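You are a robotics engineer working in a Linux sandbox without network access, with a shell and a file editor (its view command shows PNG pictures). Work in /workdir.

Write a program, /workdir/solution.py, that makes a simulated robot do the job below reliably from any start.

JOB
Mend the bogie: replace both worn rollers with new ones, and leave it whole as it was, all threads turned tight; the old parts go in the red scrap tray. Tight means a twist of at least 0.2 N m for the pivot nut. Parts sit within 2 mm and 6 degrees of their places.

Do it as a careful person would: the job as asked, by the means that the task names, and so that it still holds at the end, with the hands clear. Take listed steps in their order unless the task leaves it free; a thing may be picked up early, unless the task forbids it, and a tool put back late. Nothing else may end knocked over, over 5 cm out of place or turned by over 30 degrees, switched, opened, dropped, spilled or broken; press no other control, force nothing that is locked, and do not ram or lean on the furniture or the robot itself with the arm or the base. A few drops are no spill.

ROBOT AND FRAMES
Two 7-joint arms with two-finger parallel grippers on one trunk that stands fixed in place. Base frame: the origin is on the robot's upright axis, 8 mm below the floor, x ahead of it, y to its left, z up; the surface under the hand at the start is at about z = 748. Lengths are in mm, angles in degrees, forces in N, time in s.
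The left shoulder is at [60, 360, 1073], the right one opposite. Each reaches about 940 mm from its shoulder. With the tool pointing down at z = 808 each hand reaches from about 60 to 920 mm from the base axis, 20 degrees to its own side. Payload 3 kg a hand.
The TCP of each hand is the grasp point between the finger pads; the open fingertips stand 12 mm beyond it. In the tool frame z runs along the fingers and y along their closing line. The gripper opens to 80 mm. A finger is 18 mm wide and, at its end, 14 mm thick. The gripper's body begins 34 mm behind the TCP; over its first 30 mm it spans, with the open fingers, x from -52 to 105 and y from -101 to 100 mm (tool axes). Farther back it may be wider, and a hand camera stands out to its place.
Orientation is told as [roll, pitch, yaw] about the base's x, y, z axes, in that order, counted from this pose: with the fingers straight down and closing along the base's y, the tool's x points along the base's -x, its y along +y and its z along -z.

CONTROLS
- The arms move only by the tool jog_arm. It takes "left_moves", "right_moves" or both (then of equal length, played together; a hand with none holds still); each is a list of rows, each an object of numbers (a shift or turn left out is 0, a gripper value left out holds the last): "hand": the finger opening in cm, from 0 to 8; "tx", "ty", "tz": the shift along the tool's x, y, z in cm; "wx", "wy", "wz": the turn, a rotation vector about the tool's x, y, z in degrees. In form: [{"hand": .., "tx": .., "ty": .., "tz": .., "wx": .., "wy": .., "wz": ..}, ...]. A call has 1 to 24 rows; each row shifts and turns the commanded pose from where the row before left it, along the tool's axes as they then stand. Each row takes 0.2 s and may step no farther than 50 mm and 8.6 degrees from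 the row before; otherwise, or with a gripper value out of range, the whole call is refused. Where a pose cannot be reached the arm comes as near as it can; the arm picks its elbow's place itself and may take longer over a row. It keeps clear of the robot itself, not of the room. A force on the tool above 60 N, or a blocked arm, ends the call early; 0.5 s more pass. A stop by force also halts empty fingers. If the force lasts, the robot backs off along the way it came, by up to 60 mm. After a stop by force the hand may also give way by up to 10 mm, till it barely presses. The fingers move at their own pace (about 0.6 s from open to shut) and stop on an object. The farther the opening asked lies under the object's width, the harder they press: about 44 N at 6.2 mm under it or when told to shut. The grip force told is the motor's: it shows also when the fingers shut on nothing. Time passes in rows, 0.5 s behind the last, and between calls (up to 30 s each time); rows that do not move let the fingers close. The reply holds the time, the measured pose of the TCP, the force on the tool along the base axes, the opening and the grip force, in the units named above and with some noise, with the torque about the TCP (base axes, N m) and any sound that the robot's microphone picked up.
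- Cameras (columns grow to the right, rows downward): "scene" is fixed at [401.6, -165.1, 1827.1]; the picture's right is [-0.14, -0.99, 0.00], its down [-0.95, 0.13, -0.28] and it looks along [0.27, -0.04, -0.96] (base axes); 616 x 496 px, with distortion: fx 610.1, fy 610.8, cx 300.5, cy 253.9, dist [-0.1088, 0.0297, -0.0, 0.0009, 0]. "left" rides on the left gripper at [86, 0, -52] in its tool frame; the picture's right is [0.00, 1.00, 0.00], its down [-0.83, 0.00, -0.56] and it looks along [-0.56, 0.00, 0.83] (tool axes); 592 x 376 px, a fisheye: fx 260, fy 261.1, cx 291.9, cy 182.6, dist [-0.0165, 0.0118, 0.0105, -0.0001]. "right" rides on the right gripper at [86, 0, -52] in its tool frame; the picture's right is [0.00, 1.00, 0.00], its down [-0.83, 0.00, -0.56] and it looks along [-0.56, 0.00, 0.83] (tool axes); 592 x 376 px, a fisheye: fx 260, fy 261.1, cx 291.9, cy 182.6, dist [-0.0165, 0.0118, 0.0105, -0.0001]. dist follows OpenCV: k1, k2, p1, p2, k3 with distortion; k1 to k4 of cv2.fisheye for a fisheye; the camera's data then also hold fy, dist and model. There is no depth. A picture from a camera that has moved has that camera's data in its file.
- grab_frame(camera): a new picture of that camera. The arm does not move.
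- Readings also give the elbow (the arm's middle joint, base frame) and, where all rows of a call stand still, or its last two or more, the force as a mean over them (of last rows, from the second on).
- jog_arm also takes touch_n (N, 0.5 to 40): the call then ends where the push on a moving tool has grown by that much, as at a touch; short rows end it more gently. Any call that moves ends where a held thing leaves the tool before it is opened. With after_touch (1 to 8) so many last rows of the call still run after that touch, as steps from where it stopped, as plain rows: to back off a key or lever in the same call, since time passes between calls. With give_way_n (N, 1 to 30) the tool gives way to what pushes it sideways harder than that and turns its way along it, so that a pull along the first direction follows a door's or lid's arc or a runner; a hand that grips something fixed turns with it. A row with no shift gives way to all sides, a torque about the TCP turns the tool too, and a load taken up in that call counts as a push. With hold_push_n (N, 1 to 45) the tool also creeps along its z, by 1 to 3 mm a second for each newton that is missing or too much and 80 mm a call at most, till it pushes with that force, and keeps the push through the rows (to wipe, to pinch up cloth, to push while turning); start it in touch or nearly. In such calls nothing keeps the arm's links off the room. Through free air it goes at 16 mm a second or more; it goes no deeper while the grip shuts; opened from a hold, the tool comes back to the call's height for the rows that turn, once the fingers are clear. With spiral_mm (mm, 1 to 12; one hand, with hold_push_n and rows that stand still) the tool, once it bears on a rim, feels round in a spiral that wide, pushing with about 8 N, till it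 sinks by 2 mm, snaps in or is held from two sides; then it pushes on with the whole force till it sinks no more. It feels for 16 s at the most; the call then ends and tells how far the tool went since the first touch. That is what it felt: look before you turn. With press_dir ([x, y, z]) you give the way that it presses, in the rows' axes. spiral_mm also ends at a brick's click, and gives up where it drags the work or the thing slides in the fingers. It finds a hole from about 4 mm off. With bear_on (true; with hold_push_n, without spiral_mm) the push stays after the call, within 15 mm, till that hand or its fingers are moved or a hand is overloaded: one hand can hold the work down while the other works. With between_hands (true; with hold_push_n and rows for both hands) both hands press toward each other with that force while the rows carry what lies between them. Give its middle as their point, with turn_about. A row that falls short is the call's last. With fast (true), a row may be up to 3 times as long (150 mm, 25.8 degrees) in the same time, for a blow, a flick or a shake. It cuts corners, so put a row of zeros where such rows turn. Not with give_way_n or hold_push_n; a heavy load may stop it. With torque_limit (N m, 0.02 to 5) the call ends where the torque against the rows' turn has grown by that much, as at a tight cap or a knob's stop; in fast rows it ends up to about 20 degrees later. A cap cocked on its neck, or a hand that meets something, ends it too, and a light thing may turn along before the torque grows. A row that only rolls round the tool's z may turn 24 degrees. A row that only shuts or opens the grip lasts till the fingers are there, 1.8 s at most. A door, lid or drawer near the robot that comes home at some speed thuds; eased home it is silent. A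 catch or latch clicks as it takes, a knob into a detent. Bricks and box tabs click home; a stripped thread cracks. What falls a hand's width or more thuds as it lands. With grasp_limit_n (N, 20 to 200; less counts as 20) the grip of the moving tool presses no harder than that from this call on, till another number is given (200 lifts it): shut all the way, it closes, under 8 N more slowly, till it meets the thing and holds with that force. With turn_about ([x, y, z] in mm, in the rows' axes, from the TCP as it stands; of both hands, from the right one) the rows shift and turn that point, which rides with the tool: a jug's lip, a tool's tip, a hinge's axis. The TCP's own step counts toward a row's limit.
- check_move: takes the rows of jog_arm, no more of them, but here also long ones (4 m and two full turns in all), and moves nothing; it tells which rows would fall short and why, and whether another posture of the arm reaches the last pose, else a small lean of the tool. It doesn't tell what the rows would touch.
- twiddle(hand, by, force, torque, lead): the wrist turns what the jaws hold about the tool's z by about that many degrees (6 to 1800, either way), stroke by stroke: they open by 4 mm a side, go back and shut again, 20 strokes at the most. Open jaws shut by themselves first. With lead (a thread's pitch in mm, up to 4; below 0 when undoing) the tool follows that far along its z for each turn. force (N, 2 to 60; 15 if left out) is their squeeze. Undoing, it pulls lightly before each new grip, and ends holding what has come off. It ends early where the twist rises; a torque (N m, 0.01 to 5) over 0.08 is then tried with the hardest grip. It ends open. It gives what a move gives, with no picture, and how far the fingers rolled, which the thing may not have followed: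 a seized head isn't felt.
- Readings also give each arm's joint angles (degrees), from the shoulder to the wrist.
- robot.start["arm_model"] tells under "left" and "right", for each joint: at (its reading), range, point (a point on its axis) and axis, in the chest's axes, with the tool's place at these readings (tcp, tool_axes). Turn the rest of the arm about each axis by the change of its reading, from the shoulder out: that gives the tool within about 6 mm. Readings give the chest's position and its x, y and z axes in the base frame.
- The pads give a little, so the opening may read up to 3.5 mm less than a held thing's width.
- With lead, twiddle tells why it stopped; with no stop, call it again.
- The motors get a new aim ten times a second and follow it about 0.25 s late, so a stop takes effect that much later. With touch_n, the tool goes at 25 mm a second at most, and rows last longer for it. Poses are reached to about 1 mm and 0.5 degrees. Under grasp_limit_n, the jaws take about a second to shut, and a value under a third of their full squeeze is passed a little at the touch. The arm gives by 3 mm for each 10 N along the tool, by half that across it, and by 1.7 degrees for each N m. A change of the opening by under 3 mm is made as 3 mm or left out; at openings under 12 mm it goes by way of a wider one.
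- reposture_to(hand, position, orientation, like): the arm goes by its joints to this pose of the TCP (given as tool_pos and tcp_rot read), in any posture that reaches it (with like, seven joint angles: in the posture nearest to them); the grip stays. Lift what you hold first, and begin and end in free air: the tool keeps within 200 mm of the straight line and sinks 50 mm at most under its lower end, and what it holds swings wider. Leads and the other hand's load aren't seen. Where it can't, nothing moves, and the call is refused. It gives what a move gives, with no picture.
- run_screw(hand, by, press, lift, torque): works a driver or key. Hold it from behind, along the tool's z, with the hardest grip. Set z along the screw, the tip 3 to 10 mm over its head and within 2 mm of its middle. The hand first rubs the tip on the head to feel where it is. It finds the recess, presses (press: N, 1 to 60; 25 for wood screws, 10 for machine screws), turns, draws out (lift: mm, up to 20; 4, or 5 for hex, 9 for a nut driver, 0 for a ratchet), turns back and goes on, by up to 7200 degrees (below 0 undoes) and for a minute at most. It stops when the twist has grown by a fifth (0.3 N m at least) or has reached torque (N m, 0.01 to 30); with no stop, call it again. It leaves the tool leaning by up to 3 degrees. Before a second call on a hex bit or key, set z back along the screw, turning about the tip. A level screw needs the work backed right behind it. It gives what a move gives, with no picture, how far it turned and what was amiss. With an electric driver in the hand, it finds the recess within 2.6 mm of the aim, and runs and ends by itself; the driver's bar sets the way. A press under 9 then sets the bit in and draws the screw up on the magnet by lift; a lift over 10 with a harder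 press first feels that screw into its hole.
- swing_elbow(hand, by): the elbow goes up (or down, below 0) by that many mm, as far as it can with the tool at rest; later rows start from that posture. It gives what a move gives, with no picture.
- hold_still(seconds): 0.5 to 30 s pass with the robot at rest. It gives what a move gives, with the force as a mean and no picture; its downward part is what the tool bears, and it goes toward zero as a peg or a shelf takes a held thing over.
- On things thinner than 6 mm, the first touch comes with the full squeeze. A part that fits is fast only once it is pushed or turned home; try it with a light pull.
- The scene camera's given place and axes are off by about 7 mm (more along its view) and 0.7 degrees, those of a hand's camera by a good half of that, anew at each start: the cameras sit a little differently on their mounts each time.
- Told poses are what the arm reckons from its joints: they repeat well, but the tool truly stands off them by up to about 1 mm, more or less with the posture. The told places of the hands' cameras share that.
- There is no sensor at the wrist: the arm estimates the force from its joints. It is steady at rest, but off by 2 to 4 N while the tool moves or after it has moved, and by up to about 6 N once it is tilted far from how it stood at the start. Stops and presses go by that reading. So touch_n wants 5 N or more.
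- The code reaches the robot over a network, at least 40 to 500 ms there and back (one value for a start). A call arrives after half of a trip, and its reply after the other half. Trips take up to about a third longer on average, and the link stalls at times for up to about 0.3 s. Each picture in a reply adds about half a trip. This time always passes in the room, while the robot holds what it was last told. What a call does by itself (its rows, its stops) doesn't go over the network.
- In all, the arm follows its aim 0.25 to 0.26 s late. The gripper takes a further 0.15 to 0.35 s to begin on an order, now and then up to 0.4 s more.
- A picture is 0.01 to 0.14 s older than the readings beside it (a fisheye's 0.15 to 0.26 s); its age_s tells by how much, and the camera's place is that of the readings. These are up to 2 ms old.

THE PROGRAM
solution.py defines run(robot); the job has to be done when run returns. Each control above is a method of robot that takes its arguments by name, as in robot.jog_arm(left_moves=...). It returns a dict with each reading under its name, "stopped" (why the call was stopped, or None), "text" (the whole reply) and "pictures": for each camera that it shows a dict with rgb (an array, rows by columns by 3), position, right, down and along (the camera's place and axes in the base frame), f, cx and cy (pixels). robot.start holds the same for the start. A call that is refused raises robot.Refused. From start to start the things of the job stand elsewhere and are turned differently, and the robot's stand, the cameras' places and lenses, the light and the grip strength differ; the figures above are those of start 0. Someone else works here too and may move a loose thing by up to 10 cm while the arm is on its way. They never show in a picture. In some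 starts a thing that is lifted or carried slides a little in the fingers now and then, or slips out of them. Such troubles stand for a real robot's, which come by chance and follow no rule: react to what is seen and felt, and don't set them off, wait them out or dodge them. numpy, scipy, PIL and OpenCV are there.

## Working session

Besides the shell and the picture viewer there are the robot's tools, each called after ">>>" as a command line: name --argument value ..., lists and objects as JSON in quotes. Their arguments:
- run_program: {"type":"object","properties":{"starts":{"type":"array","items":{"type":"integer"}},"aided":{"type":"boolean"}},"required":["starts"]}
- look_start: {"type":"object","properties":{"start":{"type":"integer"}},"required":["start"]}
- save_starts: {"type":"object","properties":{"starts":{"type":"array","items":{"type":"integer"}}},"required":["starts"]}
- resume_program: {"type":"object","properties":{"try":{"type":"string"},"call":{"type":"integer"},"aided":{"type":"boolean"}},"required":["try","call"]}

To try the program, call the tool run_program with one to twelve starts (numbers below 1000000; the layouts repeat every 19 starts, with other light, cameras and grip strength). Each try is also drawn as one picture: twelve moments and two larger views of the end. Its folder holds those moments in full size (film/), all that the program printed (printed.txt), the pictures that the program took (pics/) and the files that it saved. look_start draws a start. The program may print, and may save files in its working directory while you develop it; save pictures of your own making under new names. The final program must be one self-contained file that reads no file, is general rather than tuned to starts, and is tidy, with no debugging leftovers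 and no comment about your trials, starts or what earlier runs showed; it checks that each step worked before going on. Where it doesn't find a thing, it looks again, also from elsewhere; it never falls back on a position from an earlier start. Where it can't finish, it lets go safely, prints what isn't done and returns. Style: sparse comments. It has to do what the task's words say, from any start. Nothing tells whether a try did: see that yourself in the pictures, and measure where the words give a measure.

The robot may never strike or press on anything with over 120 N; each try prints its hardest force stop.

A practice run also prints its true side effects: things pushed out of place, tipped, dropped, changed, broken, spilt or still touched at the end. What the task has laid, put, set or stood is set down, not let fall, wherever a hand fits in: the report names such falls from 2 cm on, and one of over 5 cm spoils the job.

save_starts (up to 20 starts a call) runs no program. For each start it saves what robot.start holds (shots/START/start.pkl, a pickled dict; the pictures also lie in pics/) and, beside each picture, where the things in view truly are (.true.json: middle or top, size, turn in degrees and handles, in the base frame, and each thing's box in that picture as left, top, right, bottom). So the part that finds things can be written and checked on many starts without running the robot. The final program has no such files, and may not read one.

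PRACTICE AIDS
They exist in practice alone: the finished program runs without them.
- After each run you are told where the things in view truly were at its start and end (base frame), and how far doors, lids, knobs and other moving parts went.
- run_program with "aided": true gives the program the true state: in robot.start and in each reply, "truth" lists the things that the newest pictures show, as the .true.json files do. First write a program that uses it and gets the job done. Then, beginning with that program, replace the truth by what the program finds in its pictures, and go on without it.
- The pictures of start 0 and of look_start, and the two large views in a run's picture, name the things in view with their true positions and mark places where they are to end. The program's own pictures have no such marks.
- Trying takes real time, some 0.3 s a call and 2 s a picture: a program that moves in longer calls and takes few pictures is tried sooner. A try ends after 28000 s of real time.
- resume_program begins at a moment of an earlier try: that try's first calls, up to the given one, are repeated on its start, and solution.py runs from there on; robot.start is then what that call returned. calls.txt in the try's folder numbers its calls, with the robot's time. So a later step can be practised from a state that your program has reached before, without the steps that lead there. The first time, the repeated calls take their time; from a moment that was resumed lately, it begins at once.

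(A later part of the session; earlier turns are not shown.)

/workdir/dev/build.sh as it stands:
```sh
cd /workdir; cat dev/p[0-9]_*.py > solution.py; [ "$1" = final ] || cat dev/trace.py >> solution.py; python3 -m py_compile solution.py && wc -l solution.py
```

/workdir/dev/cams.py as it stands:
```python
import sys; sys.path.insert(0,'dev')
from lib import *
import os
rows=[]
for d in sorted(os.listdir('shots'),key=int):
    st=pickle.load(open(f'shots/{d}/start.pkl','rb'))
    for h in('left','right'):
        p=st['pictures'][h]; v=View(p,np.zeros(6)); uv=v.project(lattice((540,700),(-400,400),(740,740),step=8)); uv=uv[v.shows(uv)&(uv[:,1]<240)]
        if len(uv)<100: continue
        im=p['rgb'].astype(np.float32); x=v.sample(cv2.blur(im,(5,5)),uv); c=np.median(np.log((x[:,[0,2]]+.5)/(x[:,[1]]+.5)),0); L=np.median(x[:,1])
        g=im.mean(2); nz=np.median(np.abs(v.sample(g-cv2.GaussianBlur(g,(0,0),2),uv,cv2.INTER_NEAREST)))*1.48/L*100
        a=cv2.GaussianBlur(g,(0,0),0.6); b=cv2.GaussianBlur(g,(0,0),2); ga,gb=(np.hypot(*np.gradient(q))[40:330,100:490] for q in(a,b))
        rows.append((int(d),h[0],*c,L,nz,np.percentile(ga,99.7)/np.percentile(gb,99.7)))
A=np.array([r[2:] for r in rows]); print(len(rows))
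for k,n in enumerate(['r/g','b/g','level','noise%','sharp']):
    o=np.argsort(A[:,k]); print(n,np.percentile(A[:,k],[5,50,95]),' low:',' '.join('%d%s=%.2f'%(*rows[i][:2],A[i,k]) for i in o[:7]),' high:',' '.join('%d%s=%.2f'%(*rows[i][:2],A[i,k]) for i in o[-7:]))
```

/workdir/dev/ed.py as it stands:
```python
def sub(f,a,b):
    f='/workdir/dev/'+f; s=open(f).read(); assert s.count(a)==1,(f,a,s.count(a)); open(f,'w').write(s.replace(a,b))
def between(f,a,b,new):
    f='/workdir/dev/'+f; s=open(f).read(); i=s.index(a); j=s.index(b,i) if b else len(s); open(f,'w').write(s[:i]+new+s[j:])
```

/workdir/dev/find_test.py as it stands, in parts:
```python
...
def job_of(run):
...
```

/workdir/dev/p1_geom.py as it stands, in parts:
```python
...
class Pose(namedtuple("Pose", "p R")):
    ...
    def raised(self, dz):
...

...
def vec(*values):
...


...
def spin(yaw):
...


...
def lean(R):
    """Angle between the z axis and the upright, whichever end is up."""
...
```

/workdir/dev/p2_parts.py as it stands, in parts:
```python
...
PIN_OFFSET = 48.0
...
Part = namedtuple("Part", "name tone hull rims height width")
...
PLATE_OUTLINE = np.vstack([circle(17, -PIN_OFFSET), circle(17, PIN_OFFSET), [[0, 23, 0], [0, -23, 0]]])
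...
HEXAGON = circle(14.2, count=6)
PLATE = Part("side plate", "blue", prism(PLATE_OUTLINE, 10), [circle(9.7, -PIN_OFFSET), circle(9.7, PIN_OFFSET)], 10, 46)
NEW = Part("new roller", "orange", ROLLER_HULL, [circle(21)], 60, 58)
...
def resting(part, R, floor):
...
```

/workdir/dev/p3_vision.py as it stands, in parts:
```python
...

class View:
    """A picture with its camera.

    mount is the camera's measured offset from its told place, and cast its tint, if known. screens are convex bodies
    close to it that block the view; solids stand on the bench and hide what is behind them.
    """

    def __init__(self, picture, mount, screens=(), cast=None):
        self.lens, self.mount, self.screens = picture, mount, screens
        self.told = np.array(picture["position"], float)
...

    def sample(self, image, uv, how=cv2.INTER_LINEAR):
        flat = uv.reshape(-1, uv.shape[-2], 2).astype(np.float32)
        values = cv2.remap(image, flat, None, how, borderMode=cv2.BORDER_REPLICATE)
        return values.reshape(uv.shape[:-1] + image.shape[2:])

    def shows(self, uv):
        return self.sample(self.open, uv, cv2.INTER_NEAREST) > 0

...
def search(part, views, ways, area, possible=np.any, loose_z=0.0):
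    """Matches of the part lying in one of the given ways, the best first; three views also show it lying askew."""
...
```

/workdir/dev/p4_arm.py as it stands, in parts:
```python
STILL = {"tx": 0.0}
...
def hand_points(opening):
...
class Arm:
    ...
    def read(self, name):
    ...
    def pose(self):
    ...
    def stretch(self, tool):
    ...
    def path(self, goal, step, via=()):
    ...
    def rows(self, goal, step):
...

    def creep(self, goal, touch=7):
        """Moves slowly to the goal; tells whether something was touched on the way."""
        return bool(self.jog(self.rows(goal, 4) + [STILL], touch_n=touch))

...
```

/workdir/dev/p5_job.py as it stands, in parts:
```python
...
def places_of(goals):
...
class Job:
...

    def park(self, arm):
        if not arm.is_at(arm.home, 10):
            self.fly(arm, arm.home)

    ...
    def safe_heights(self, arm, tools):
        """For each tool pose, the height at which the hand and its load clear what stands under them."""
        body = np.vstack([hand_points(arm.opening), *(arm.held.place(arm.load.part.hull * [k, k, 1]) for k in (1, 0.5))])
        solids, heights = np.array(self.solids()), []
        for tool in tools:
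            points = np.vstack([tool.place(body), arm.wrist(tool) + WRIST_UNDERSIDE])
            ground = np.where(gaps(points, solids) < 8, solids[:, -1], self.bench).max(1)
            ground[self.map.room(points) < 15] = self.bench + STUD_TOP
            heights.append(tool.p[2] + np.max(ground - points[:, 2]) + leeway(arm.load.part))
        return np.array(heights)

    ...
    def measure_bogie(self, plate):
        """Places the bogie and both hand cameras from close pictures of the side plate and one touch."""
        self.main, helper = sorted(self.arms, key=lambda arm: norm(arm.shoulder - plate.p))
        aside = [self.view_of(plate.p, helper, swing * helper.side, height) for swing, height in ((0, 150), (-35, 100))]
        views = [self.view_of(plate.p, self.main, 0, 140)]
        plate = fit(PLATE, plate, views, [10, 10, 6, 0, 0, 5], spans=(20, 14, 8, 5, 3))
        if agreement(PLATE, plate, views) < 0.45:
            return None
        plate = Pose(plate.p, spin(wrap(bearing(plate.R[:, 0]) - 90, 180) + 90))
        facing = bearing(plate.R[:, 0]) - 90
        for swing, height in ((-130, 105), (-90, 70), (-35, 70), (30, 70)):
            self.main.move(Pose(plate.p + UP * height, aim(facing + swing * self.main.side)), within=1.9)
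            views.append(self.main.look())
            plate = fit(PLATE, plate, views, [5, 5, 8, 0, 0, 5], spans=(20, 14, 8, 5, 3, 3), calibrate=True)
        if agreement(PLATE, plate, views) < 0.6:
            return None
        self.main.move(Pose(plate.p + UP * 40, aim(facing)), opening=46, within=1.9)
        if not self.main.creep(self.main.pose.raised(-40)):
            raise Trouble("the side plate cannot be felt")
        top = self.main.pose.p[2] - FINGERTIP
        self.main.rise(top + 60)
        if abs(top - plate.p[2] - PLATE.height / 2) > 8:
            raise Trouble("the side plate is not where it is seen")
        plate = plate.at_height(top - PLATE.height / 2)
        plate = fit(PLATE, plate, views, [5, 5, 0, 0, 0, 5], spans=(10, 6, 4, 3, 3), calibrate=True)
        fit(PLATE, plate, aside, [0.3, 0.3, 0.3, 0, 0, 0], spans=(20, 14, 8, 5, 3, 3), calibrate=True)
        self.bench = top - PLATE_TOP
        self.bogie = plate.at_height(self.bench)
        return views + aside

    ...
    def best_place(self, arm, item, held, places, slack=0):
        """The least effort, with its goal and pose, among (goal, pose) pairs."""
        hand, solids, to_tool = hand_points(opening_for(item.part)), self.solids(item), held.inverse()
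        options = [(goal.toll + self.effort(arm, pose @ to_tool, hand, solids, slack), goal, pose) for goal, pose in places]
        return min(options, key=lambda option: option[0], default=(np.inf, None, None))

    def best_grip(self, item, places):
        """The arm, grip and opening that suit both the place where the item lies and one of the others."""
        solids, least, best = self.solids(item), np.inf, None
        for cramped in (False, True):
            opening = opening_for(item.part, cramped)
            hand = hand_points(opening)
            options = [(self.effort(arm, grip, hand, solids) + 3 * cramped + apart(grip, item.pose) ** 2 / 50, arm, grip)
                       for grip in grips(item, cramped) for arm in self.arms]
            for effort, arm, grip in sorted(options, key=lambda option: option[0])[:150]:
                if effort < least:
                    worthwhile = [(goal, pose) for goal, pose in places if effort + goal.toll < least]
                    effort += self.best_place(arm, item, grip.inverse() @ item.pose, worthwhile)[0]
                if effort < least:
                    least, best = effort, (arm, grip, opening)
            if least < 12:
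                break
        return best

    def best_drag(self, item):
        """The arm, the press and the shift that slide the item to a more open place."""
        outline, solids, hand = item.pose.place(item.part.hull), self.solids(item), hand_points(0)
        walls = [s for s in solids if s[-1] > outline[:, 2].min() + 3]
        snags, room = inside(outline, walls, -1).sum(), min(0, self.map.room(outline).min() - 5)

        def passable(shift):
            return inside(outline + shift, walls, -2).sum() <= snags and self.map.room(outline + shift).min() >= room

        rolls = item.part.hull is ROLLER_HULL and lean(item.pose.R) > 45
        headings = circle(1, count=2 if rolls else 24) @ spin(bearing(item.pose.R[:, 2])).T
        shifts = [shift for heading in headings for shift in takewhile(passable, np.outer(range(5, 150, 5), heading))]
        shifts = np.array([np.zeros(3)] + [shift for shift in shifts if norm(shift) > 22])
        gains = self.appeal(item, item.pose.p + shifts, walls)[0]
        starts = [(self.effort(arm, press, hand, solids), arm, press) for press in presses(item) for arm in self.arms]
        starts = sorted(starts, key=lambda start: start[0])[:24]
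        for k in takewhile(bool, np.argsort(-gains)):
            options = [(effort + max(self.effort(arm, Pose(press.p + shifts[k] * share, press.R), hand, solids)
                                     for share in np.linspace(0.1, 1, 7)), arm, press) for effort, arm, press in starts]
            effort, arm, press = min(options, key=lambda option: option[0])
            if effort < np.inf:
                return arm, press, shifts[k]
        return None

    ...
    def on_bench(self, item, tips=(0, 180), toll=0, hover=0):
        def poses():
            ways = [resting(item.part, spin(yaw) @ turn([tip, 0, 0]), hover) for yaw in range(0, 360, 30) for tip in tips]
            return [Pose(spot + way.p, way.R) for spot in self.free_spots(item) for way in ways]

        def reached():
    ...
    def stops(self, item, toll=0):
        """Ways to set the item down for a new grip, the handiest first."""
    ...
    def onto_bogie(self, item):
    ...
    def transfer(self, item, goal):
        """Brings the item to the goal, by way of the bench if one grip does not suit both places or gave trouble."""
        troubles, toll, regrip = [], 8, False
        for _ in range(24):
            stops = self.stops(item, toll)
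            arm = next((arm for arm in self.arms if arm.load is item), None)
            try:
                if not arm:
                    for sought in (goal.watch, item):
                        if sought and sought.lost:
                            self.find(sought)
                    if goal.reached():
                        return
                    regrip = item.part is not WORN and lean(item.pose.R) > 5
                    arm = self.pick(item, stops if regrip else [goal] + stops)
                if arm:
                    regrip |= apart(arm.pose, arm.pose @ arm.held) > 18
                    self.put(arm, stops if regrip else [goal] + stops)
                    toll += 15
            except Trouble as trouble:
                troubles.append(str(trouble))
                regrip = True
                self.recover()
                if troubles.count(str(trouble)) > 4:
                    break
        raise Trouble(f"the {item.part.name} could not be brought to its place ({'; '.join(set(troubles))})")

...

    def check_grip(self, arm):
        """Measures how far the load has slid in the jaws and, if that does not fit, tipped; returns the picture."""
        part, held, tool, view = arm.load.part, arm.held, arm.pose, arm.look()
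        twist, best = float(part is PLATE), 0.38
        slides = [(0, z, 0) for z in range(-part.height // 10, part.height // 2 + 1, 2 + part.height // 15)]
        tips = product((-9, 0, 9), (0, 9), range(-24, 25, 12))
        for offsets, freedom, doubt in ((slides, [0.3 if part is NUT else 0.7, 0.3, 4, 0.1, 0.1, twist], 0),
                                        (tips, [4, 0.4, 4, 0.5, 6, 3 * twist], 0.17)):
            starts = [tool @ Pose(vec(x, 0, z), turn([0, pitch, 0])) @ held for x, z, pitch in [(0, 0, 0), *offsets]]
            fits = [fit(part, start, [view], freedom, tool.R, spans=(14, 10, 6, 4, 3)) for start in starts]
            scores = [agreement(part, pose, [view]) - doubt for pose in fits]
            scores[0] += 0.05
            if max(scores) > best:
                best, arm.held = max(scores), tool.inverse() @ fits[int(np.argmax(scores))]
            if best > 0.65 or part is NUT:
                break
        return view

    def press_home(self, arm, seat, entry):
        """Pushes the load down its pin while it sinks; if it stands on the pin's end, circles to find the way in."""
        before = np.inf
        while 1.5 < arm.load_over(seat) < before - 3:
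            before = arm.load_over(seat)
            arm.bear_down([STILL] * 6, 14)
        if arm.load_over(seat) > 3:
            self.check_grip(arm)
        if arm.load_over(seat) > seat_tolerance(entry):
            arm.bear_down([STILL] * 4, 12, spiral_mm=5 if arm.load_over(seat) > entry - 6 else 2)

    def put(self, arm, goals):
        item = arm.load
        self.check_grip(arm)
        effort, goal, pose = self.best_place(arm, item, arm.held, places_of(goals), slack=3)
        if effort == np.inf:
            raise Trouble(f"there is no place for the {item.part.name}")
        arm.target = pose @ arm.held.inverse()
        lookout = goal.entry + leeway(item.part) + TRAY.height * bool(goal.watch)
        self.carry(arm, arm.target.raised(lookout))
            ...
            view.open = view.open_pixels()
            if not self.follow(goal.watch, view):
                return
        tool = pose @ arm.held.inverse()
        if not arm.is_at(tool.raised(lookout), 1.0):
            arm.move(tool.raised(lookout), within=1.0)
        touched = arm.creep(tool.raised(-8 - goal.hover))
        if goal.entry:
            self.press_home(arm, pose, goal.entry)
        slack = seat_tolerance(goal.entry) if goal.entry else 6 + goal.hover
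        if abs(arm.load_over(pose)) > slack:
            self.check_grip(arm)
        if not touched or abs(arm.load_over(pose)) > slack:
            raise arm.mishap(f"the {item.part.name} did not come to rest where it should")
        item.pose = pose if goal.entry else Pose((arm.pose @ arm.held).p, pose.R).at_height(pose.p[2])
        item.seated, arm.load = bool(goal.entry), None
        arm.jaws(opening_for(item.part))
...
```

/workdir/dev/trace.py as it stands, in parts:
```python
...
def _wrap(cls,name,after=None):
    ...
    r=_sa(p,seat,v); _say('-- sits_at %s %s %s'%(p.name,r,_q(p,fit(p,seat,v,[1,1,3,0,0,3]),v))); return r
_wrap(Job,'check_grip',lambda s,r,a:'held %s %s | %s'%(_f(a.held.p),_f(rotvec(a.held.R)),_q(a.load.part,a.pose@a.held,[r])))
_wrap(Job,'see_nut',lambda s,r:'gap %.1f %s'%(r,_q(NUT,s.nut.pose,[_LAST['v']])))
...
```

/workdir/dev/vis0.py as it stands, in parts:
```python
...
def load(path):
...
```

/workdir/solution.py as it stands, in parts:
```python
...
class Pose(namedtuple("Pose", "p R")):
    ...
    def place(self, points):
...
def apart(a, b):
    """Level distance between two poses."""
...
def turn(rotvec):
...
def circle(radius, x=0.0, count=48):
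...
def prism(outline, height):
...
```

```bash
cd /workdir; cat > dev/moves.py <<'EOF'
import pickle,glob,numpy as np,re,sys
# moves by 'someone': consecutive follow of a standing thing whose truth jumps
for f in sorted(glob.glob('runs/0*/trace.txt')):
    L=open(f).read().split('\n')
    for i,l in enumerate(L):
        m=re.search(r'TROUBLE in follow : the (.*) is no longer',l)
        if not m: continue
        nm=m.group(1); a=None;b=None
        for k in range(i-1,max(i-12,0),-1):
            if 'slipped' in L[k] or '>> put' in L[k]: break
            q=re.search(r'best_grip \w+ \[([-\d. ]+)\]',L[k])
            if q: a=np.array(q.group(1).split(),float); break
        if a is None: continue
        for k in range(i,min(i+60,len(L))):
            q=re.search(r'recognise %s True seated=False \[([-\d. ]+)\]'%nm,L[k])
            if q: b=np.array(q.group(1).split(),float); break
        if b is None: continue
        d=(b-a)[:2]; print(f[5:-10],nm,a[:2].round(),b[:2].round(),'d%.0f dir%.0f'%(np.hypot(*d),np.degrees(np.arctan2(d[1],d[0]))))
EOF
python3 dev/moves.py | awk '{k=$1; sub(/^[0-9]+_/,"",k); if(!(k in s)){s[k]=1; print}}'
python3 - <<'EOF'
import json,numpy as np
for s in range(19):
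    T={}
    for h in('scene','left','right'):
        for t in json.load(open(f'/workdir/shots/{s}/pics/000_{h}.true.json'))['things']:
            if t['name']=='new roller': T[tuple(t['centre'])]=1
    print(s,[(p[:2],int(min(np.hypot(p[0]-60,p[1]-y) for y in(360,-360)))) for p in T])
EOF
```

```text
014_start7 new roller [ 433. -294.] [ 434. -294.] d1 dir39
016_start10 side plate [464.  30.] [906. -86.] d458 dir-15
018_start25 new roller [766. 247.] [713. 255.] d54 dir172
018_start30 new roller [651. -12.] [600. -60.] d70 dir-137
020_start3 pivot nut [638. -30.] [704.  62.] d114 dir54
021_start14 new roller [844.  51.] [873.  74.] d37 dir39
021_start21 worn roller [ 840. -592.] [ 841. -592.] d0 dir45
021_start23 new roller [661.  90.] [669.  77.] d15 dir-58
023_start16 new roller [ 669. -167.] [638. -70.] d101 dir108
023_start26 new roller [784. 410.] [773. 470.] d60 dir101
025_start28 side plate [ 616. -246.] [ 578. -207.] d55 dir134
028_start41 new roller [621.  99.] [596. 173.] d78 dir108
029_start44 side plate [ 588. -109.] [ 518. -152.] d82 dir-149
029_start45 worn roller [582. 148.] [628. 172.] d51 dir29
029_start52 side plate [ 578. -376.] [ 491. -372.] d87 dir178
036_start143 new roller [654. -98.] [564. -84.] d91 dir171
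036_start158 side plate [ 587. -108.] [ 550. -189.] d89 dir-115
036_start165 new roller [868. -38.] [938.  13.] d87 dir36
036_start208 side plate [ 612. -118.] [ 551. -176.] d84 dir-136
036_start51 new roller [710. 183.] [763. 247.] d83 dir50
0 [((660.0, -120.0), 646), ((831.0, -90.0), 816)]
1 [((646.0, 251.0), 596), ((800.0, 271.0), 745)]
2 [((699.0, 157.0), 670), ((824.0, 199.0), 780)]
3 [((620.0, 100.0), 617), ((671.0, 338.0), 611)]
4 [((692.0, 14.0), 720), ((812.0, 176.0), 774)]
5 [((846.0, 232.0), 796), ((715.0, 267.0), 661)]
6 [((763.0, 249.0), 711), ((634.0, 297.0), 577)]
7 [((852.0, 252.0), 799), ((781.0, 410.0), 722)]
8 [((827.0, 204.0), 782), ((615.0, -39.0), 641)]
9 [((853.0, 126.0), 826), ((668.0, -16.0), 698)]
10 [((655.0, -99.0), 649), ((738.0, 141.0), 712)]
11 [((651.0, -13.0), 685), ((764.0, 181.0), 726)]
12 [((756.0, 102.0), 742), ((749.0, 262.0), 695)]
13 [((866.0, -32.0), 870), ((710.0, 183.0), 673)]
14 [((846.0, 51.0), 844), ((619.0, -12.0), 658)]
15 [((814.0, 115.0), 792), ((639.0, 200.0), 600)]
16 [((813.0, 127.0), 788), ((824.0, 26.0), 833)]
17 [((904.0, 265.0), 849), ((724.0, 204.0), 682)]
18 [((770.0, -64.0), 769), ((836.0, 40.0), 839)]
```

```bash
cd /workdir; sed -n 14,40p runs/036_start164/trace.txt | cut -c1-260; python3 - <<'EOF'
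import pickle,numpy as np
L=pickle.load(open('/workdir/runs/036_start164/log.pkl','rb'))
for i in (23,24,25): print(L[i][0],{k:(v if not k.endswith('moves') else [{a:round(b,2) for a,b in r.items()} for r in v]) for k,v in L[i][1].items()}); print(L[i][2]['text'][:700], L[i][2]['stopped'])
EOF
sed -n 20,30p runs/036_start164/calls.txt
```

```text
13   jog_arm t25 r [743.2 -64.7 995.5] [-0.1 -9.7 23.4] w79.9 F[0 1 0] q[16 34 9 84 -6 53 3]  
14   jog_arm t27 r [741.3 -61.6 995.6] [0.2 -10.1 23.4] w79.9 F[-0 -1 0] q[16 34 9 84 -6 52 4]  
15   pic#4 right 
16   jog_arm t32 r [767.2 -52.2 959.5] [0.1 0.2 132.9] w79.9 F[-0 -1 -1] q[10 52 25 59 -20 72 -101]  
17   pic#5 right 
18   jog_arm t35 r [767.2 -54.7 924.4] [-0.1 -0.1 92.8] w79.9 F[-1 0 0] q[12 52 18 62 -15 67 -63]  
19   pic#6 right 
20   jog_arm t39 r [768.0 -53.4 923.5] [-0.1 -0.3 37.6] w79.9 F[-0 -1 -0] q[18 51 9 62 -8 66 -11]  
21   pic#7 right 
22   jog_arm t42 r [767.4 -54.3 922.7] [-0.1 0.3 -27.0] w79.9 F[-1 -0 -1] q[24 51 -1 62 1 67 50]  
23   pic#8 right 
24   jog_arm t45 r [767.0 -54.3 891.9] [-0.1 0.0 2.7] w45.9 F[-0 0 -0] q[21 53 4 64 -3 64 22]  
25   jog_arm t48 r [767.2 -53.4 868.2] [-0.1 0.0 2.7] w45.9 F[-0 -0 1] q[21 55 3 64 -3 62 22] {'touch_n': 7} STOP r 9: the force on the tool passed its limit at 60 N (the readings are from after the stop)
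26   jog_arm t49 r [767.3 -53.5 915.9] [-0.1 0.0 2.7] w45.9 F[-1 0 1] q[21 52 4 63 -3 66 22]  
-- measure_bogie [767.9 -53.9 850.9] y92.7 l0.0 ag0.92 co0.71 ERR [-0.1 0.1 -0.1] dy-0.3 tilt0 mounts [1.40 0.19 3.55 0.17 -0.06 0.11] [-2.62 -3.25 2.02 -0.23 0.04 0.08] helper ag 0.93
-- recognise scrap tray True seated=False [794.4 -273.3 764.9] y93.0 l0.0 ag0.82 co0.83 ERR [1.4 -0.3 -0.1] dy0.0 tilt0
-- recognise new roller True seated=False [757.6 101.4 776.9] y-0.0 l0.0 ag0.71 co0.71 ERR [1.6 -0.6 -0.1] dy0.0 tilt0
-- recognise new roller True seated=False [751.4 263.0 776.9] y-0.0 l0.0 ag0.71 co0.69 ERR [2.4 1.0 -0.1] dy0.0 tilt0
>> transfer pivot nut
>> pick pivot nut
>> unscrew 
27   jog_arm t52 r [767.5 -53.4 946.8] [-0.1 0.0 2.7] w45.9 F[-0 -1 -1] q[21 50 4 61 -3 69 22]  
28   jog_arm t56 r [767.4 -53.7 946.6] [-0.2 0.0 92.6] w50.0 F[0 -0 0] q[13 51 18 61 -14 70 -63]  
29   jog_arm t58 r [767.5 -53.7 921.4] [0.1 -0.3 93.0] w50.0 F[-1 0 2] q[13 52 17 62 -15 67 -64]  
30   pic#9 right 
-- see_nut gap 3.3 [767.9 -53.9 866.7] y18.3 l0.0 ag0.88 co0.18 ERR [-0.1 0.1 -0.3] dy0.3 tilt0
31   jog_arm t60 r [768.3 -54.1 899.8] [0.0 0.2 78.3] w44.0 F[-0 -1 -0] q[15 54 15 62 -13 65 -49]  
jog_arm {'right_moves': [{'tx': -0.01, 'ty': 0.01, 'tz': 0.62, 'wx': 0.01, 'wy': -0.07, 'wz': -5.95, 'hand': 4.6}, {'tx': -0.01, 'ty': 0.01, 'tz': 0.62, 'wx': 0.0, 'wy': -0.07, 'wz': -5.95}, {'tx': -0.01, 'ty': 0.01, 'tz': 0.62, 'wx': -0.0, 'wy': -0.07, 'wz': -5.95}, {'tx': -0.01, 'ty': 0.01, 'tz': 0.62, 'wx': -0.01, 'wy': -0.06, 'wz': -5.95}, {'tx': -0.01, 'ty': 0.01, 'tz': 0.62, 'wx': -0.02, 'wy': -0.06, 'wz': -5.95}, {'tx': 0.0}, {'tx': 0.0}]}
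t: 45.0
left_tool_pos: [478.7, 400.4, 1078.0]
left_tcp_rot: [-0.3, -0.3, -0.2]
left_force: [-0.6, -0.3, 0.9]
left_mean force: [-0.49, -0.28, 1.01]
left_ft_torque: [0.06, -0.07, 0.01]
left_gripper_width: 79.9
left_gripper_force: 0.0
left_joint angles: [-12.4, -22.7, 6.4, 141.2, 3.1, 61.1, -8.3]
left_elbow: [17.3, 341.0, 1396.1]
right_tool_pos: [767.0, -54.3, 891.9]
right_tcp_rot: [-0.1, 0.0, 2.7]
right_force: [-0.1, 0.0, -0.1]
right_mean force: [-0.1, 0.41, -0.08]
right_ft_torque: [-0.12, -0.03, 0.16]
right_gripper_width: 45.9
right_gripper_force: 0.1
right_joint angles: [21.2, 53.1, 3.5, 63.5, -3.3, 63.5, 22.1]
right_elbow: [340.0, -246.0, 1196.8]
right joints allow a turn about the tool's z None
jog_arm {'right_moves': [{'tx': 0.0, 'ty': 0.0, 'tz': 0.36, 'wx': 0.0, 'wy': 0.0, 'wz': 0.0}, {'tx': 0.0, 'ty': 0.0, 'tz': 0.36, 'wx': 0.0, 'wy': 0.0, 'wz': 0.0}, {'tx': 0.0, 'ty': 0.0, 'tz': 0.36, 'wx': 0.0, 'wy': 0.0, 'wz': 0.0}, {'tx': 0.0, 'ty': 0.0, 'tz': 0.36, 'wx': 0.0, 'wy': 0.0, 'wz': 0.0}, {'tx': 0.0, 'ty': 0.0, 'tz': 0.36, 'wx': 0.0, 'wy': 0.0, 'wz': 0.0}, {'tx': 0.0, 'ty': 0.0, 'tz': 0.36, 'wx': 0.0, 'wy': 0.0, 'wz': 0.0}, {'tx': 0.0, 'ty': 0.0, 'tz': 0.36, 'wx': 0.0, 'wy': 0.0, 'wz': 0.0}, {'tx': 0.0, 'ty': 0.0, 'tz': 0.36, 'wx': 0.0, 'wy': 0.0, 'wz': 0.0}, {'tx': 0.0, 'ty': 0.0, 'tz': 0.36, 'wx': 0.0, 'wy': 0.0, 'wz': 0.0}, {'tx': 0.0, 'ty': 0.0, 'tz': 0.36, 'wx': 0.0, 'wy': 0.0, 'wz': 0.0}, {'tx': 0.0, 'ty': 0.0, 'tz': 0.36, 'wx': 0.0, 'wy': 0.0, 'wz': 0.0}, {'tx': 0.0}], 'touch_n': 7}
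t: 47.7
left_tool_pos: [478.6, 400.4, 1078.0]
left_tcp_rot: [-0.3, -0.3, -0.2]
left_force: [-0.6, -0.4, 0.9]
left_ft_torque: [0.05, -0.05, 0.02]
left_gripper_width: 79.9
left_gripper_force: 0.1
left_joint angles: [-12.4, -22.7, 6.4, 141.2, 3.1, 61.1, -8.3]
left_elbow: [17.3, 341.0, 1396.1]
right_tool_pos: [767.2, -53.4, 868.2]
right_tcp_rot: [-0.1, 0.0, 2.7]
right_force: [-0.1, -0.3, 1.1]
right_ft_torque: [0.2, -0.03, 0.12]
right_gripper_width: 45.9
right_gripper_force: 0.1
right_joint angles: [21.3, 55.1, 3.4, 63.6, -3.3, 61.5, 22.2]
right_elbow: [344.0, -244.1, 1185.8]
right joints allow a turn about the tool's z of: [110.0, -250.0]
chest position: [-0.2, -0.1, 1073.0]
chest axes: [[1.0, 0 stopped in row 9 (right hand): the force on the tool passed its limit at 60 N (the readings are from after the stop); the commanded pose is now the measured one
jog_arm {'right_moves': [{'tx': 0.0, 'ty': -0.0, 'tz': -2.38, 'wx': 0.0, 'wy': 0.0, 'wz': 0.0}, {'tx': 0.0, 'ty': -0.0, 'tz': -2.38, 'wx': 0.0, 'wy': 0.0, 'wz': 0.0}, {'tx': 0.0}]}
t: 49.0
left_tool_pos: [478.7, 400.4, 1078.0]
left_tcp_rot: [-0.3, -0.3, -0.2]
left_force: [-0.5, -0.2, 0.9]
left_ft_torque: [0.01, -0.08, 0.01]
left_gripper_width: 79.9
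left_gripper_force: 0.0
left_joint angles: [-12.4, -22.7, 6.4, 141.2, 3.1, 61.1, -8.3]
left_elbow: [17.3, 341.0, 1396.1]
right_tool_pos: [767.3, -53.5, 915.9]
right_tcp_rot: [-0.1, 0.0, 2.7]
right_force: [-0.9, 0.2, 1.0]
right_ft_torque: [-0.04, -0.1, -0.05]
right_gripper_width: 45.9
right_gripper_force: 0.0
right_joint angles: [21.3, 51.6, 3.5, 62.6, -3.1, 65.8, 22.1]
right_elbow: [337.3, -247.1, 1205.0]
right joints allow a turn about the tool's z of: [110.0, -240.0]
chest position: [-0.1, -0.1, 1073.0]
chest axes: [[1.0,  None
20 38.7 s jog_arm
21 38.9 s grab_frame
22 42.4 s jog_arm
23 42.6 s grab_frame
24 45.0 s jog_arm
25 47.7 s jog_arm
26 49.0 s jog_arm
27 52.3 s jog_arm
28 56.1 s jog_arm
29 57.5 s jog_arm
30 57.7 s grab_frame
```

```bash
cd /workdir; cat > dev/t.py <<'EOF'
import sys; sys.path.insert(0,'dev')
from ed import *
sub('p4_arm.py','''    def creep(self, goal, touch=7):''','''    def creep(self, goal, touch=7, step=4):''')
sub('p4_arm.py','''self.rows(goal, 4) + [STILL], touch_n=touch''','''self.rows(goal, step) + [STILL], touch_n=touch''')
sub('p5_job.py','''self.main.creep(self.main.pose.raised(-40)):''','''self.main.creep(self.main.pose.raised(-40), step=2):''')
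EOF
python3 dev/t.py; cat > dev/t.py <<'EOF'
import sys; sys.path.insert(0,'dev')
from find_test import *
j,ps,M=job_of('runs/036_start165')
j.plate.pose=Pose(vec(588,-280,740),spin(30)); j.plate.seated=False; j.nut.pose=Pose(vec(608,-160,742),spin(0))
for w,p in zip(j.worn,[(764,-288,769),(752,-393,769)]): w.pose=Pose(vec(*p),np.eye(3))
it=j.new[0]; arm=j.arms[1]
for d in range(870,960,10):
    it.pose=Pose(vec(60,-360,765)+spin(23)[:,0]*d,np.eye(3))
    g=j.best_grip(it,places_of([j.onto_bogie(it)]+j.stops(it,8))); dr=j.best_drag(it)
    print(d,g and (g[0].hand,round(lean(g[1].R)),round(g[0].stretch(g[1]))),dr and (dr[0].hand,round(lean(dr[1].R)),round(dr[0].stretch(dr[1])),dr[2]))
st=pickle.load(open('shots/0/start.pkl','rb')); print(st['arm_model']['right'])
EOF
python3 dev/t.py
```

```text
870 ('right', 30, 710) ('right', 28, 708, array([-40.  ,  69.28,   0.  ]))
880 ('right', 39, 708) ('right', 32, 710, array([-77.78,  77.78,   0.  ]))
890 None ('right', 40, 706, array([-116.91,   67.5 ,    0.  ]))
900 None None
910 None None
920 None None
930 None None
940 None None
950 None None
{'at': [-3.04, -14.67, 0.2, 130.9, 0.04, 63.83, -2.89], 'range': [[-164.0, 164.0], [-99.0, 99.0], [-164.0, 164.0], [6.0, 174.0], [-164.0, 164.0], [-33.0, 179.0], [-209.0, 119.0]], 'point': [[60.0, -360.0, 0.0], [60.0, -360.0, 0.0], [-19.9, -355.8, 305.7], [59.8, -359.7, 326.6], [440.2, -378.7, 230.9], [440.2, -378.7, 230.9], [528.0, -383.1, 123.8]], 'axis': [[0.0, 0.0, 1.0], [0.0531, 0.9986, 0.0], [-0.2529, 0.0135, 0.9674], [0.0497, 0.9988, -0.0009], [0.8959, -0.045, -0.4419], [0.05, 0.9988, -0.0002], [-0.001, -0.0002, -1.0]], 'slides': [False, False, False, False, False, False, False], 'tcp': [527.9, -383.1, 23.8], 'tool_axes': [[-1.0, -0.0004, 0.001], [-0.0004, 1.0, -0.0002], [-0.001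, -0.0002, -1.0]]}
```

View /workdir/runs/036_start165/film.png

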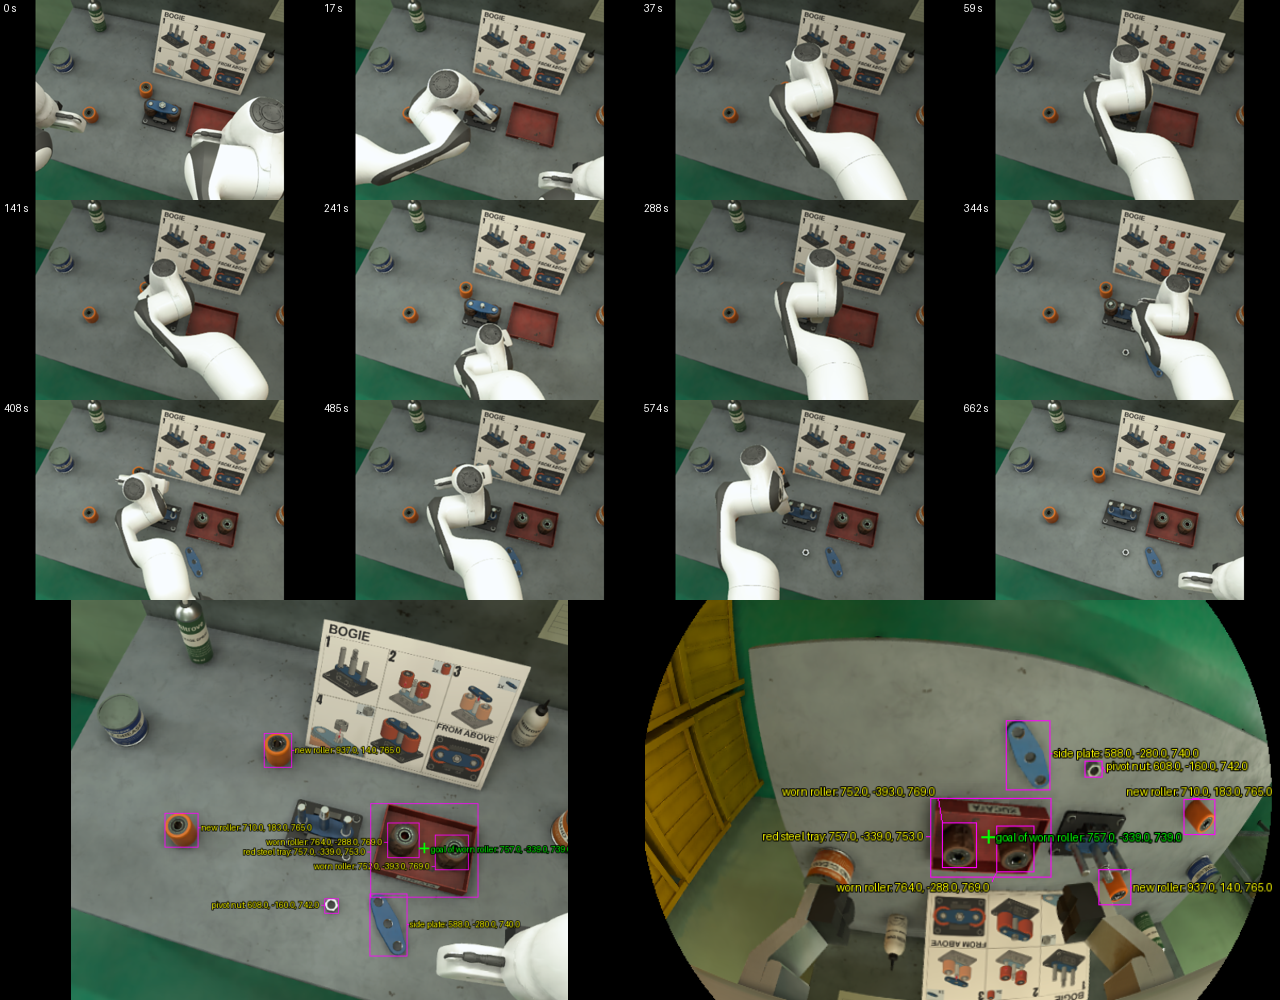

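```bash
cd /workdir; for f in $(grep -l "no hand can get" runs/0[123]*/trace.txt); do echo $f $(tail -1 $(dirname $f)/printed.txt | cut -c1-30); grep -B8 "no hand can get" $f | grep "recognise.*True" | tail -1 | cut -c1-150; done; cat dev/drops.py | head -30; python3 dev/drops.py 036; python3 dev/drops.py 029
```

```text
runs/011_start0/trace.txt Stopped because jog_arm was re
-- recognise pivot nut True seated=False [720.9 -435.5 759.8] y-7.9 l0.0 ag0.62 co0.29 ERR [142.9 -146.5 3.8] dy22.1 tilt0
runs/011_start1/trace.txt Stopped because the nut does n
-- recognise pivot nut True seated=False [995.2 85.3 752.1] y119.5 l90.0 ag0.73 co0.98 ERR [377.2 110.3 7.1] dy-1.5 tilt0
runs/012_start13/trace.txt Stopped because the new roller
-- recognise new roller True seated=False [866.2 -32.5 764.6] y2.3 l0.0 ag1.00 co0.78 ERR [0.2 -0.5 -0.4] dy0.0 tilt0
runs/016_start10/trace.txt Stopped because the side plate
-- recognise side plate True seated=False [902.8 -87.3 753.3] y104.9 l0.0 ag0.85 co0.76 ERR [-0.2 -1.3 -0.7] dy-0.1 tilt0
runs/016_start19/trace.txt Stopped because the side plate
-- recognise side plate True seated=False [650.4 -103.4 752.9] y53.5 l0.0 ag1.00 co0.84 ERR [-0.6 0.6 -0.1] dy0.5 tilt0
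runs/018_start25/trace.txt Stopped because the side plate
-- recognise side plate True seated=False [658.9 -3.4 736.3] y107.9 l0.0 ag0.97 co0.88 ERR [-0.1 -1.4 0.3] dy-0.1 tilt0
runs/021_start0/trace.txt Stopped because the side plate
-- recognise side plate True seated=False [554.7 -186.7 770.1] y22.9 l90.0 ag0.94 co0.85 ERR [-0.3 0.3 -0.9] dy-0.1 tilt90
runs/021_start16/trace.txt Stopped because the worn rolle
-- recognise worn roller True seated=False [937.3 -462.7 761.8] y-147.0 l90.0 ag0.88 co0.76 ERR [-0.7 -0.7 -0.2] dy0.0 tilt90
runs/021_start20/trace.txt Stopped because the worn rolle
-- recognise worn roller True seated=False [923.3 -451.2 766.9] y-164.0 l90.0 ag0.59 co0.64 ERR [124.3 -281.2 -5.1] dy0.0 tilt0
runs/021_start25/trace.txt Stopped because the worn rolle
-- recognise worn roller True seated=False [997.7 225.2 760.2] y-169.2 l90.0 ag0.67 co0.80 
runs/023_start22/trace.txt ON THE FLOOR
-- recognise pivot nut True seated=False [740.0 68.4 775.0] y112.0 l90.0 ag0.61 co0.38 ERR [751.0 -329.6 765.0] dy-16.0 tilt90
runs/023_start28/trace.txt Stopped because the new roller
-- recognise new roller True seated=False [865.2 -31.0 759.7] y-165.2 l90.0 ag0.66 co0.86 ERR [0.2 1.0 -0.3] dy0.0 tilt90
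runs/028_start41/trace.txt Stopped because the new roller
-- recognise new roller True seated=False [909.4 14.6 766.2] y6.5 l90.0 ag0.76 co0.85 
runs/036_start165/trace.txt Stopped because the new roller
-- recognise new roller True seated=False [938.9 13.6 764.1] y-0.0 l0.0 ag0.95 co0.80 ERR [1.9 -0.4 -0.9] dy0.0 tilt0
import sys,re,glob,pickle,numpy as np
for f in sorted(sum([glob.glob('runs/%s*/trace.txt'%a) for a in sys.argv[1:]],[])):
    b=pickle.load(open(f[:-9]+'state.pkl','rb'))['bogie']; out=[]; cur=None; forced=False
    for l in open(f):
        if l.startswith('## DROP'): forced=l[8:12]+l[l.index('['):].strip()
        elif 'TROUBLE' in l and l.strip().endswith('slipped out'): cur=forced or 'REAL '+l.split(' the ')[-1][:4]; forced=False
        elif l.startswith('>> drag'): out.append('drag')
        elif cur and l.startswith('-- recognise') and ' True ' in l:
            p=np.array([float(x) for x in re.search(r'\[(.*?)\]',l).group(1).split()]); q=(p-b[0])@b[1]
            out.append('%s>%s'%(cur,'seat' if 'seated=True' in l else '[%.0f %.0f %.0f]l%.0f'%(*q,float(re.search(r' l([\d.]+)',l).group(1))))); cur=None
    print(f[9:-10],'; '.join(out),cur or '')
start102 REAL side>[154 69 5]l0 
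start112 REAL side>[36 119 5]l0 
start121  
start130  
start143  
start158 REAL side>[-223 202 5]l0 
start164 REAL pivo>[44 152 7]l0; REAL new >[242 50 29]l90 
start165 REAL worn>seat; drag; drag; drag; drag; drag 
start167 REAL new >[185 9 30]l0 
start182  
start208  
start51  
start37 REAL new >[119 32 30]l0 
start41  
start43  
start44  
start45  
start46 REAL new >[197 42 30]l0 
start47  
start48 REAL side>[34 146 5]l0 
start49  
start50  
start51  
start52  
```

```bash
cd /workdir; sh dev/build.sh final; awk 'length>120{print FILENAME":"FNR": "length}' dev/p[0-9]_*.py; python3 - <<'EOF'
import ast,re
src=open('/workdir/solution.py').read(); t=ast.parse(src)
names=set()
for n in ast.walk(t):
    if isinstance(n,(ast.FunctionDef,ast.ClassDef)): names.add(n.name)
    if isinstance(n,ast.Name) and isinstance(n.ctx,ast.Store): names.add(n.id)
    if isinstance(n,ast.Attribute) and isinstance(n.ctx,ast.Store): names.add(n.attr)
    if isinstance(n,ast.arg): names.add(n.arg)
for nm in sorted(names):
    if len(re.findall(r'\b%s\b'%nm,src))<2: print('unused',nm)
for f in ast.walk(t):
    if isinstance(f,ast.FunctionDef):
        st={n.id for n in ast.walk(f) if isinstance(n,ast.Name) and isinstance(n.ctx,ast.Store)}|{a.arg for a in f.args.args}
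        ld={n.id for n in ast.walk(f) if isinstance(n,ast.Name) and isinstance(n.ctx,ast.Load)}
        for x in st-ld-{'_'}: print(f.name,'unused local',x)
EOF
grep -n "self.robot\|fisheye" solution.py
```

```text
1515 solution.py
dev/p2_parts.py:18: 121
dev/p5_job.py:132: 121
dev/p5_job.py:357: 124
dev/p5_job.py:366: 121
dev/p5_job.py:421: 122
unused __matmul__
unused run
sample unused local self
check_grip unused local self
240:        self.fisheye = picture.get("model") == "fisheye"
249:        if self.fisheye:
312:        if self.fisheye:
561:        self.robot, self.hand, self.readings = robot, hand, readings
621:            reply = getattr(self.robot, control)(**arguments)
622:        except self.robot.Refused as refusal:
718:        picture = self.robot.grab_frame(camera=self.hand)["pictures"][self.hand]
830:        self.robot = robot
```

```bash
cd /workdir; grep -ho '"model": "[a-z_]*"' shots/*/pics/000_left.json shots/*/pics/000_right.json | sort | uniq -c; cat > dev/t.py <<'EOF'
import sys; sys.path.insert(0,'dev')
from ed import *
import re
sub('p2_parts.py','''PLATE = Part("side plate", "blue", prism(PLATE_OUTLINE, 10), [circle(9.7, -PIN_OFFSET), circle(9.7, PIN_OFFSET)], 10, 46)''','''PIN_HOLES = [circle(9.7, -PIN_OFFSET), circle(9.7, PIN_OFFSET)]
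PLATE = Part("side plate", "blue", prism(PLATE_OUTLINE, 10), PIN_HOLES, 10, 46)''')
sub('p5_job.py','''        body = np.vstack([hand_points(arm.opening), *(arm.held.place(arm.load.part.hull * [k, k, 1]) for k in (1, 0.5))])
''','''        hull = arm.load.part.hull
        body = np.vstack([hand_points(arm.opening), arm.held.place(hull), arm.held.place(hull * [0.5, 0.5, 1])])
''')
sub('p5_job.py','''        options = [(goal.toll + self.effort(arm, pose @ to_tool, hand, solids, slack), goal, pose) for goal, pose in places]
''','''        options = [(goal.toll + self.effort(arm, pose @ to_tool, hand, solids, slack), goal, pose)
                   for goal, pose in places]
''')
sub('p5_job.py','''            hand = hand_points(opening)
            options = [(self.effort(arm, grip, hand, solids) + 3 * cramped + apart(grip, item.pose) ** 2 / 50, arm, grip)
''','''            hand, toll = hand_points(opening), 3 * cramped
            options = [(self.effort(arm, grip, hand, solids) + toll + apart(grip, item.pose) ** 2 / 50, arm, grip)
''')
sub('p5_job.py','''                                     for share in np.linspace(0.1, 1, 7)), arm, press) for effort, arm, press in starts]
''','''                                     for share in np.linspace(0.1, 1, 7)), arm, press)
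                       for effort, arm, press in starts]
''')
sub('p5_job.py','''            ways = [resting(item.part, spin(yaw) @ turn([tip, 0, 0]), hover) for yaw in range(0, 360, 30) for tip in tips]
''','''            ways = [resting(item.part, spin(yaw) @ turn([tip, 0, 0]), hover)
                    for yaw in range(0, 360, 30) for tip in tips]
''')
sub('p5_job.py','''        self.robot = robot
''','')
sub('p5_job.py','''    except Trouble as trouble:
        print(f"Stopped because''','''    except Exception as trouble:
        print(f"Stopped because''')
# sample as a plain function
between('p3_vision.py','    def sample(self','    def shows(self','')
sub('p3_vision.py','''class View:
''','''def sample(image, uv, how=cv2.INTER_LINEAR):
    flat = uv.reshape(-1, uv.shape[-2], 2).astype(np.float32)
    values = cv2.remap(image, flat, None, how, borderMode=cv2.BORDER_REPLICATE)
    return values.reshape(uv.shape[:-1] + image.shape[2:])


class View:
''')
for f in('dev/p3_vision.py','dev/p5_job.py','dev/hues.py','dev/cams.py'):
    s=open(f).read(); open(f,'w').write(re.sub(r'\b(self|view|v)\.sample\(','sample(',s))
# check_grip and press_home belong to the arm
s=open('dev/p5_job.py').read(); i=s.index('    def check_grip'); j=s.index('    def put(self')
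block=s[i:j]; s=s[:i]+s[j:]
s=s.replace('self.check_grip(arm)','arm.check_grip()').replace('self.press_home(arm, ','arm.press_home(')
open('dev/p5_job.py','w').write(s)
block=block.replace('(self, arm','(self').replace('self.check_grip(arm)','self.check_grip()').replace('arm.','self.')
a=open('dev/p4_arm.py').read().rstrip('\n')+'\n\n'+block.rstrip('\n')+'\n\n\n'
open('dev/p4_arm.py','w').write(a)
sub('trace.py',"_wrap(Job,'check_grip',lambda s,r,a:","_wrap(Arm,'check_grip',lambda a,r:")
EOF
python3 dev/t.py; sh dev/build.sh final; tail -42 dev/p4_arm.py; awk 'length>120{print FILENAME":"FNR": "length}' dev/p[0-9]_*.py; grep -n "check_grip\|press_home" solution.py
```

```text
    278 "model": "fisheye"
1520 solution.py

    def jaws(self, opening):
        self.jog([{"hand": min(opening, 80) / 10}])

    def look(self):
        picture = self.robot.grab_frame(camera=self.hand)["pictures"][self.hand]
        tool = self.pose
        screens = [tool.place(lattice(*box, step=200)) for box in HAND_BAR + finger_boxes(self.opening)]
        view = View(picture, self.mount, screens, self.cast)
        self.cast = view.cast
        return view

    def check_grip(self):
        """Measures how far the load has slid in the jaws and, if that does not fit, tipped; returns the picture."""
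        part, held, tool, view = self.load.part, self.held, self.pose, self.look()
        twist, best = float(part is PLATE), 0.38
        slides = [(0, z, 0) for z in range(-part.height // 10, part.height // 2 + 1, 2 + part.height // 15)]
        tips = product((-9, 0, 9), (0, 9), range(-24, 25, 12))
        for offsets, freedom, doubt in ((slides, [0.3 if part is NUT else 0.7, 0.3, 4, 0.1, 0.1, twist], 0),
                                        (tips, [4, 0.4, 4, 0.5, 6, 3 * twist], 0.17)):
            starts = [tool @ Pose(vec(x, 0, z), turn([0, pitch, 0])) @ held for x, z, pitch in [(0, 0, 0), *offsets]]
            fits = [fit(part, start, [view], freedom, tool.R, spans=(14, 10, 6, 4, 3)) for start in starts]
            scores = [agreement(part, pose, [view]) - doubt for pose in fits]
            scores[0] += 0.05
            if max(scores) > best:
                best, self.held = max(scores), tool.inverse() @ fits[int(np.argmax(scores))]
            if best > 0.65 or part is NUT:
                break
        return view

    def press_home(self, seat, entry):
        """Pushes the load down its pin while it sinks; if it stands on the pin's end, circles to find the way in."""
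        before = np.inf
        while 1.5 < self.load_over(seat) < before - 3:
            before = self.load_over(seat)
            self.bear_down([STILL] * 6, 14)
        if self.load_over(seat) > 3:
            self.check_grip()
        if self.load_over(seat) > seat_tolerance(entry):
            self.bear_down([STILL] * 4, 12, spiral_mm=5 if self.load_over(seat) > entry - 6 else 2)


727:    def check_grip(self):
745:    def press_home(self, seat, entry):
752:            self.check_grip()
1333:        arm.check_grip()
1340:        view = arm.check_grip()
1353:            arm.press_home(pose, goal.entry)
1356:            arm.check_grip()
```

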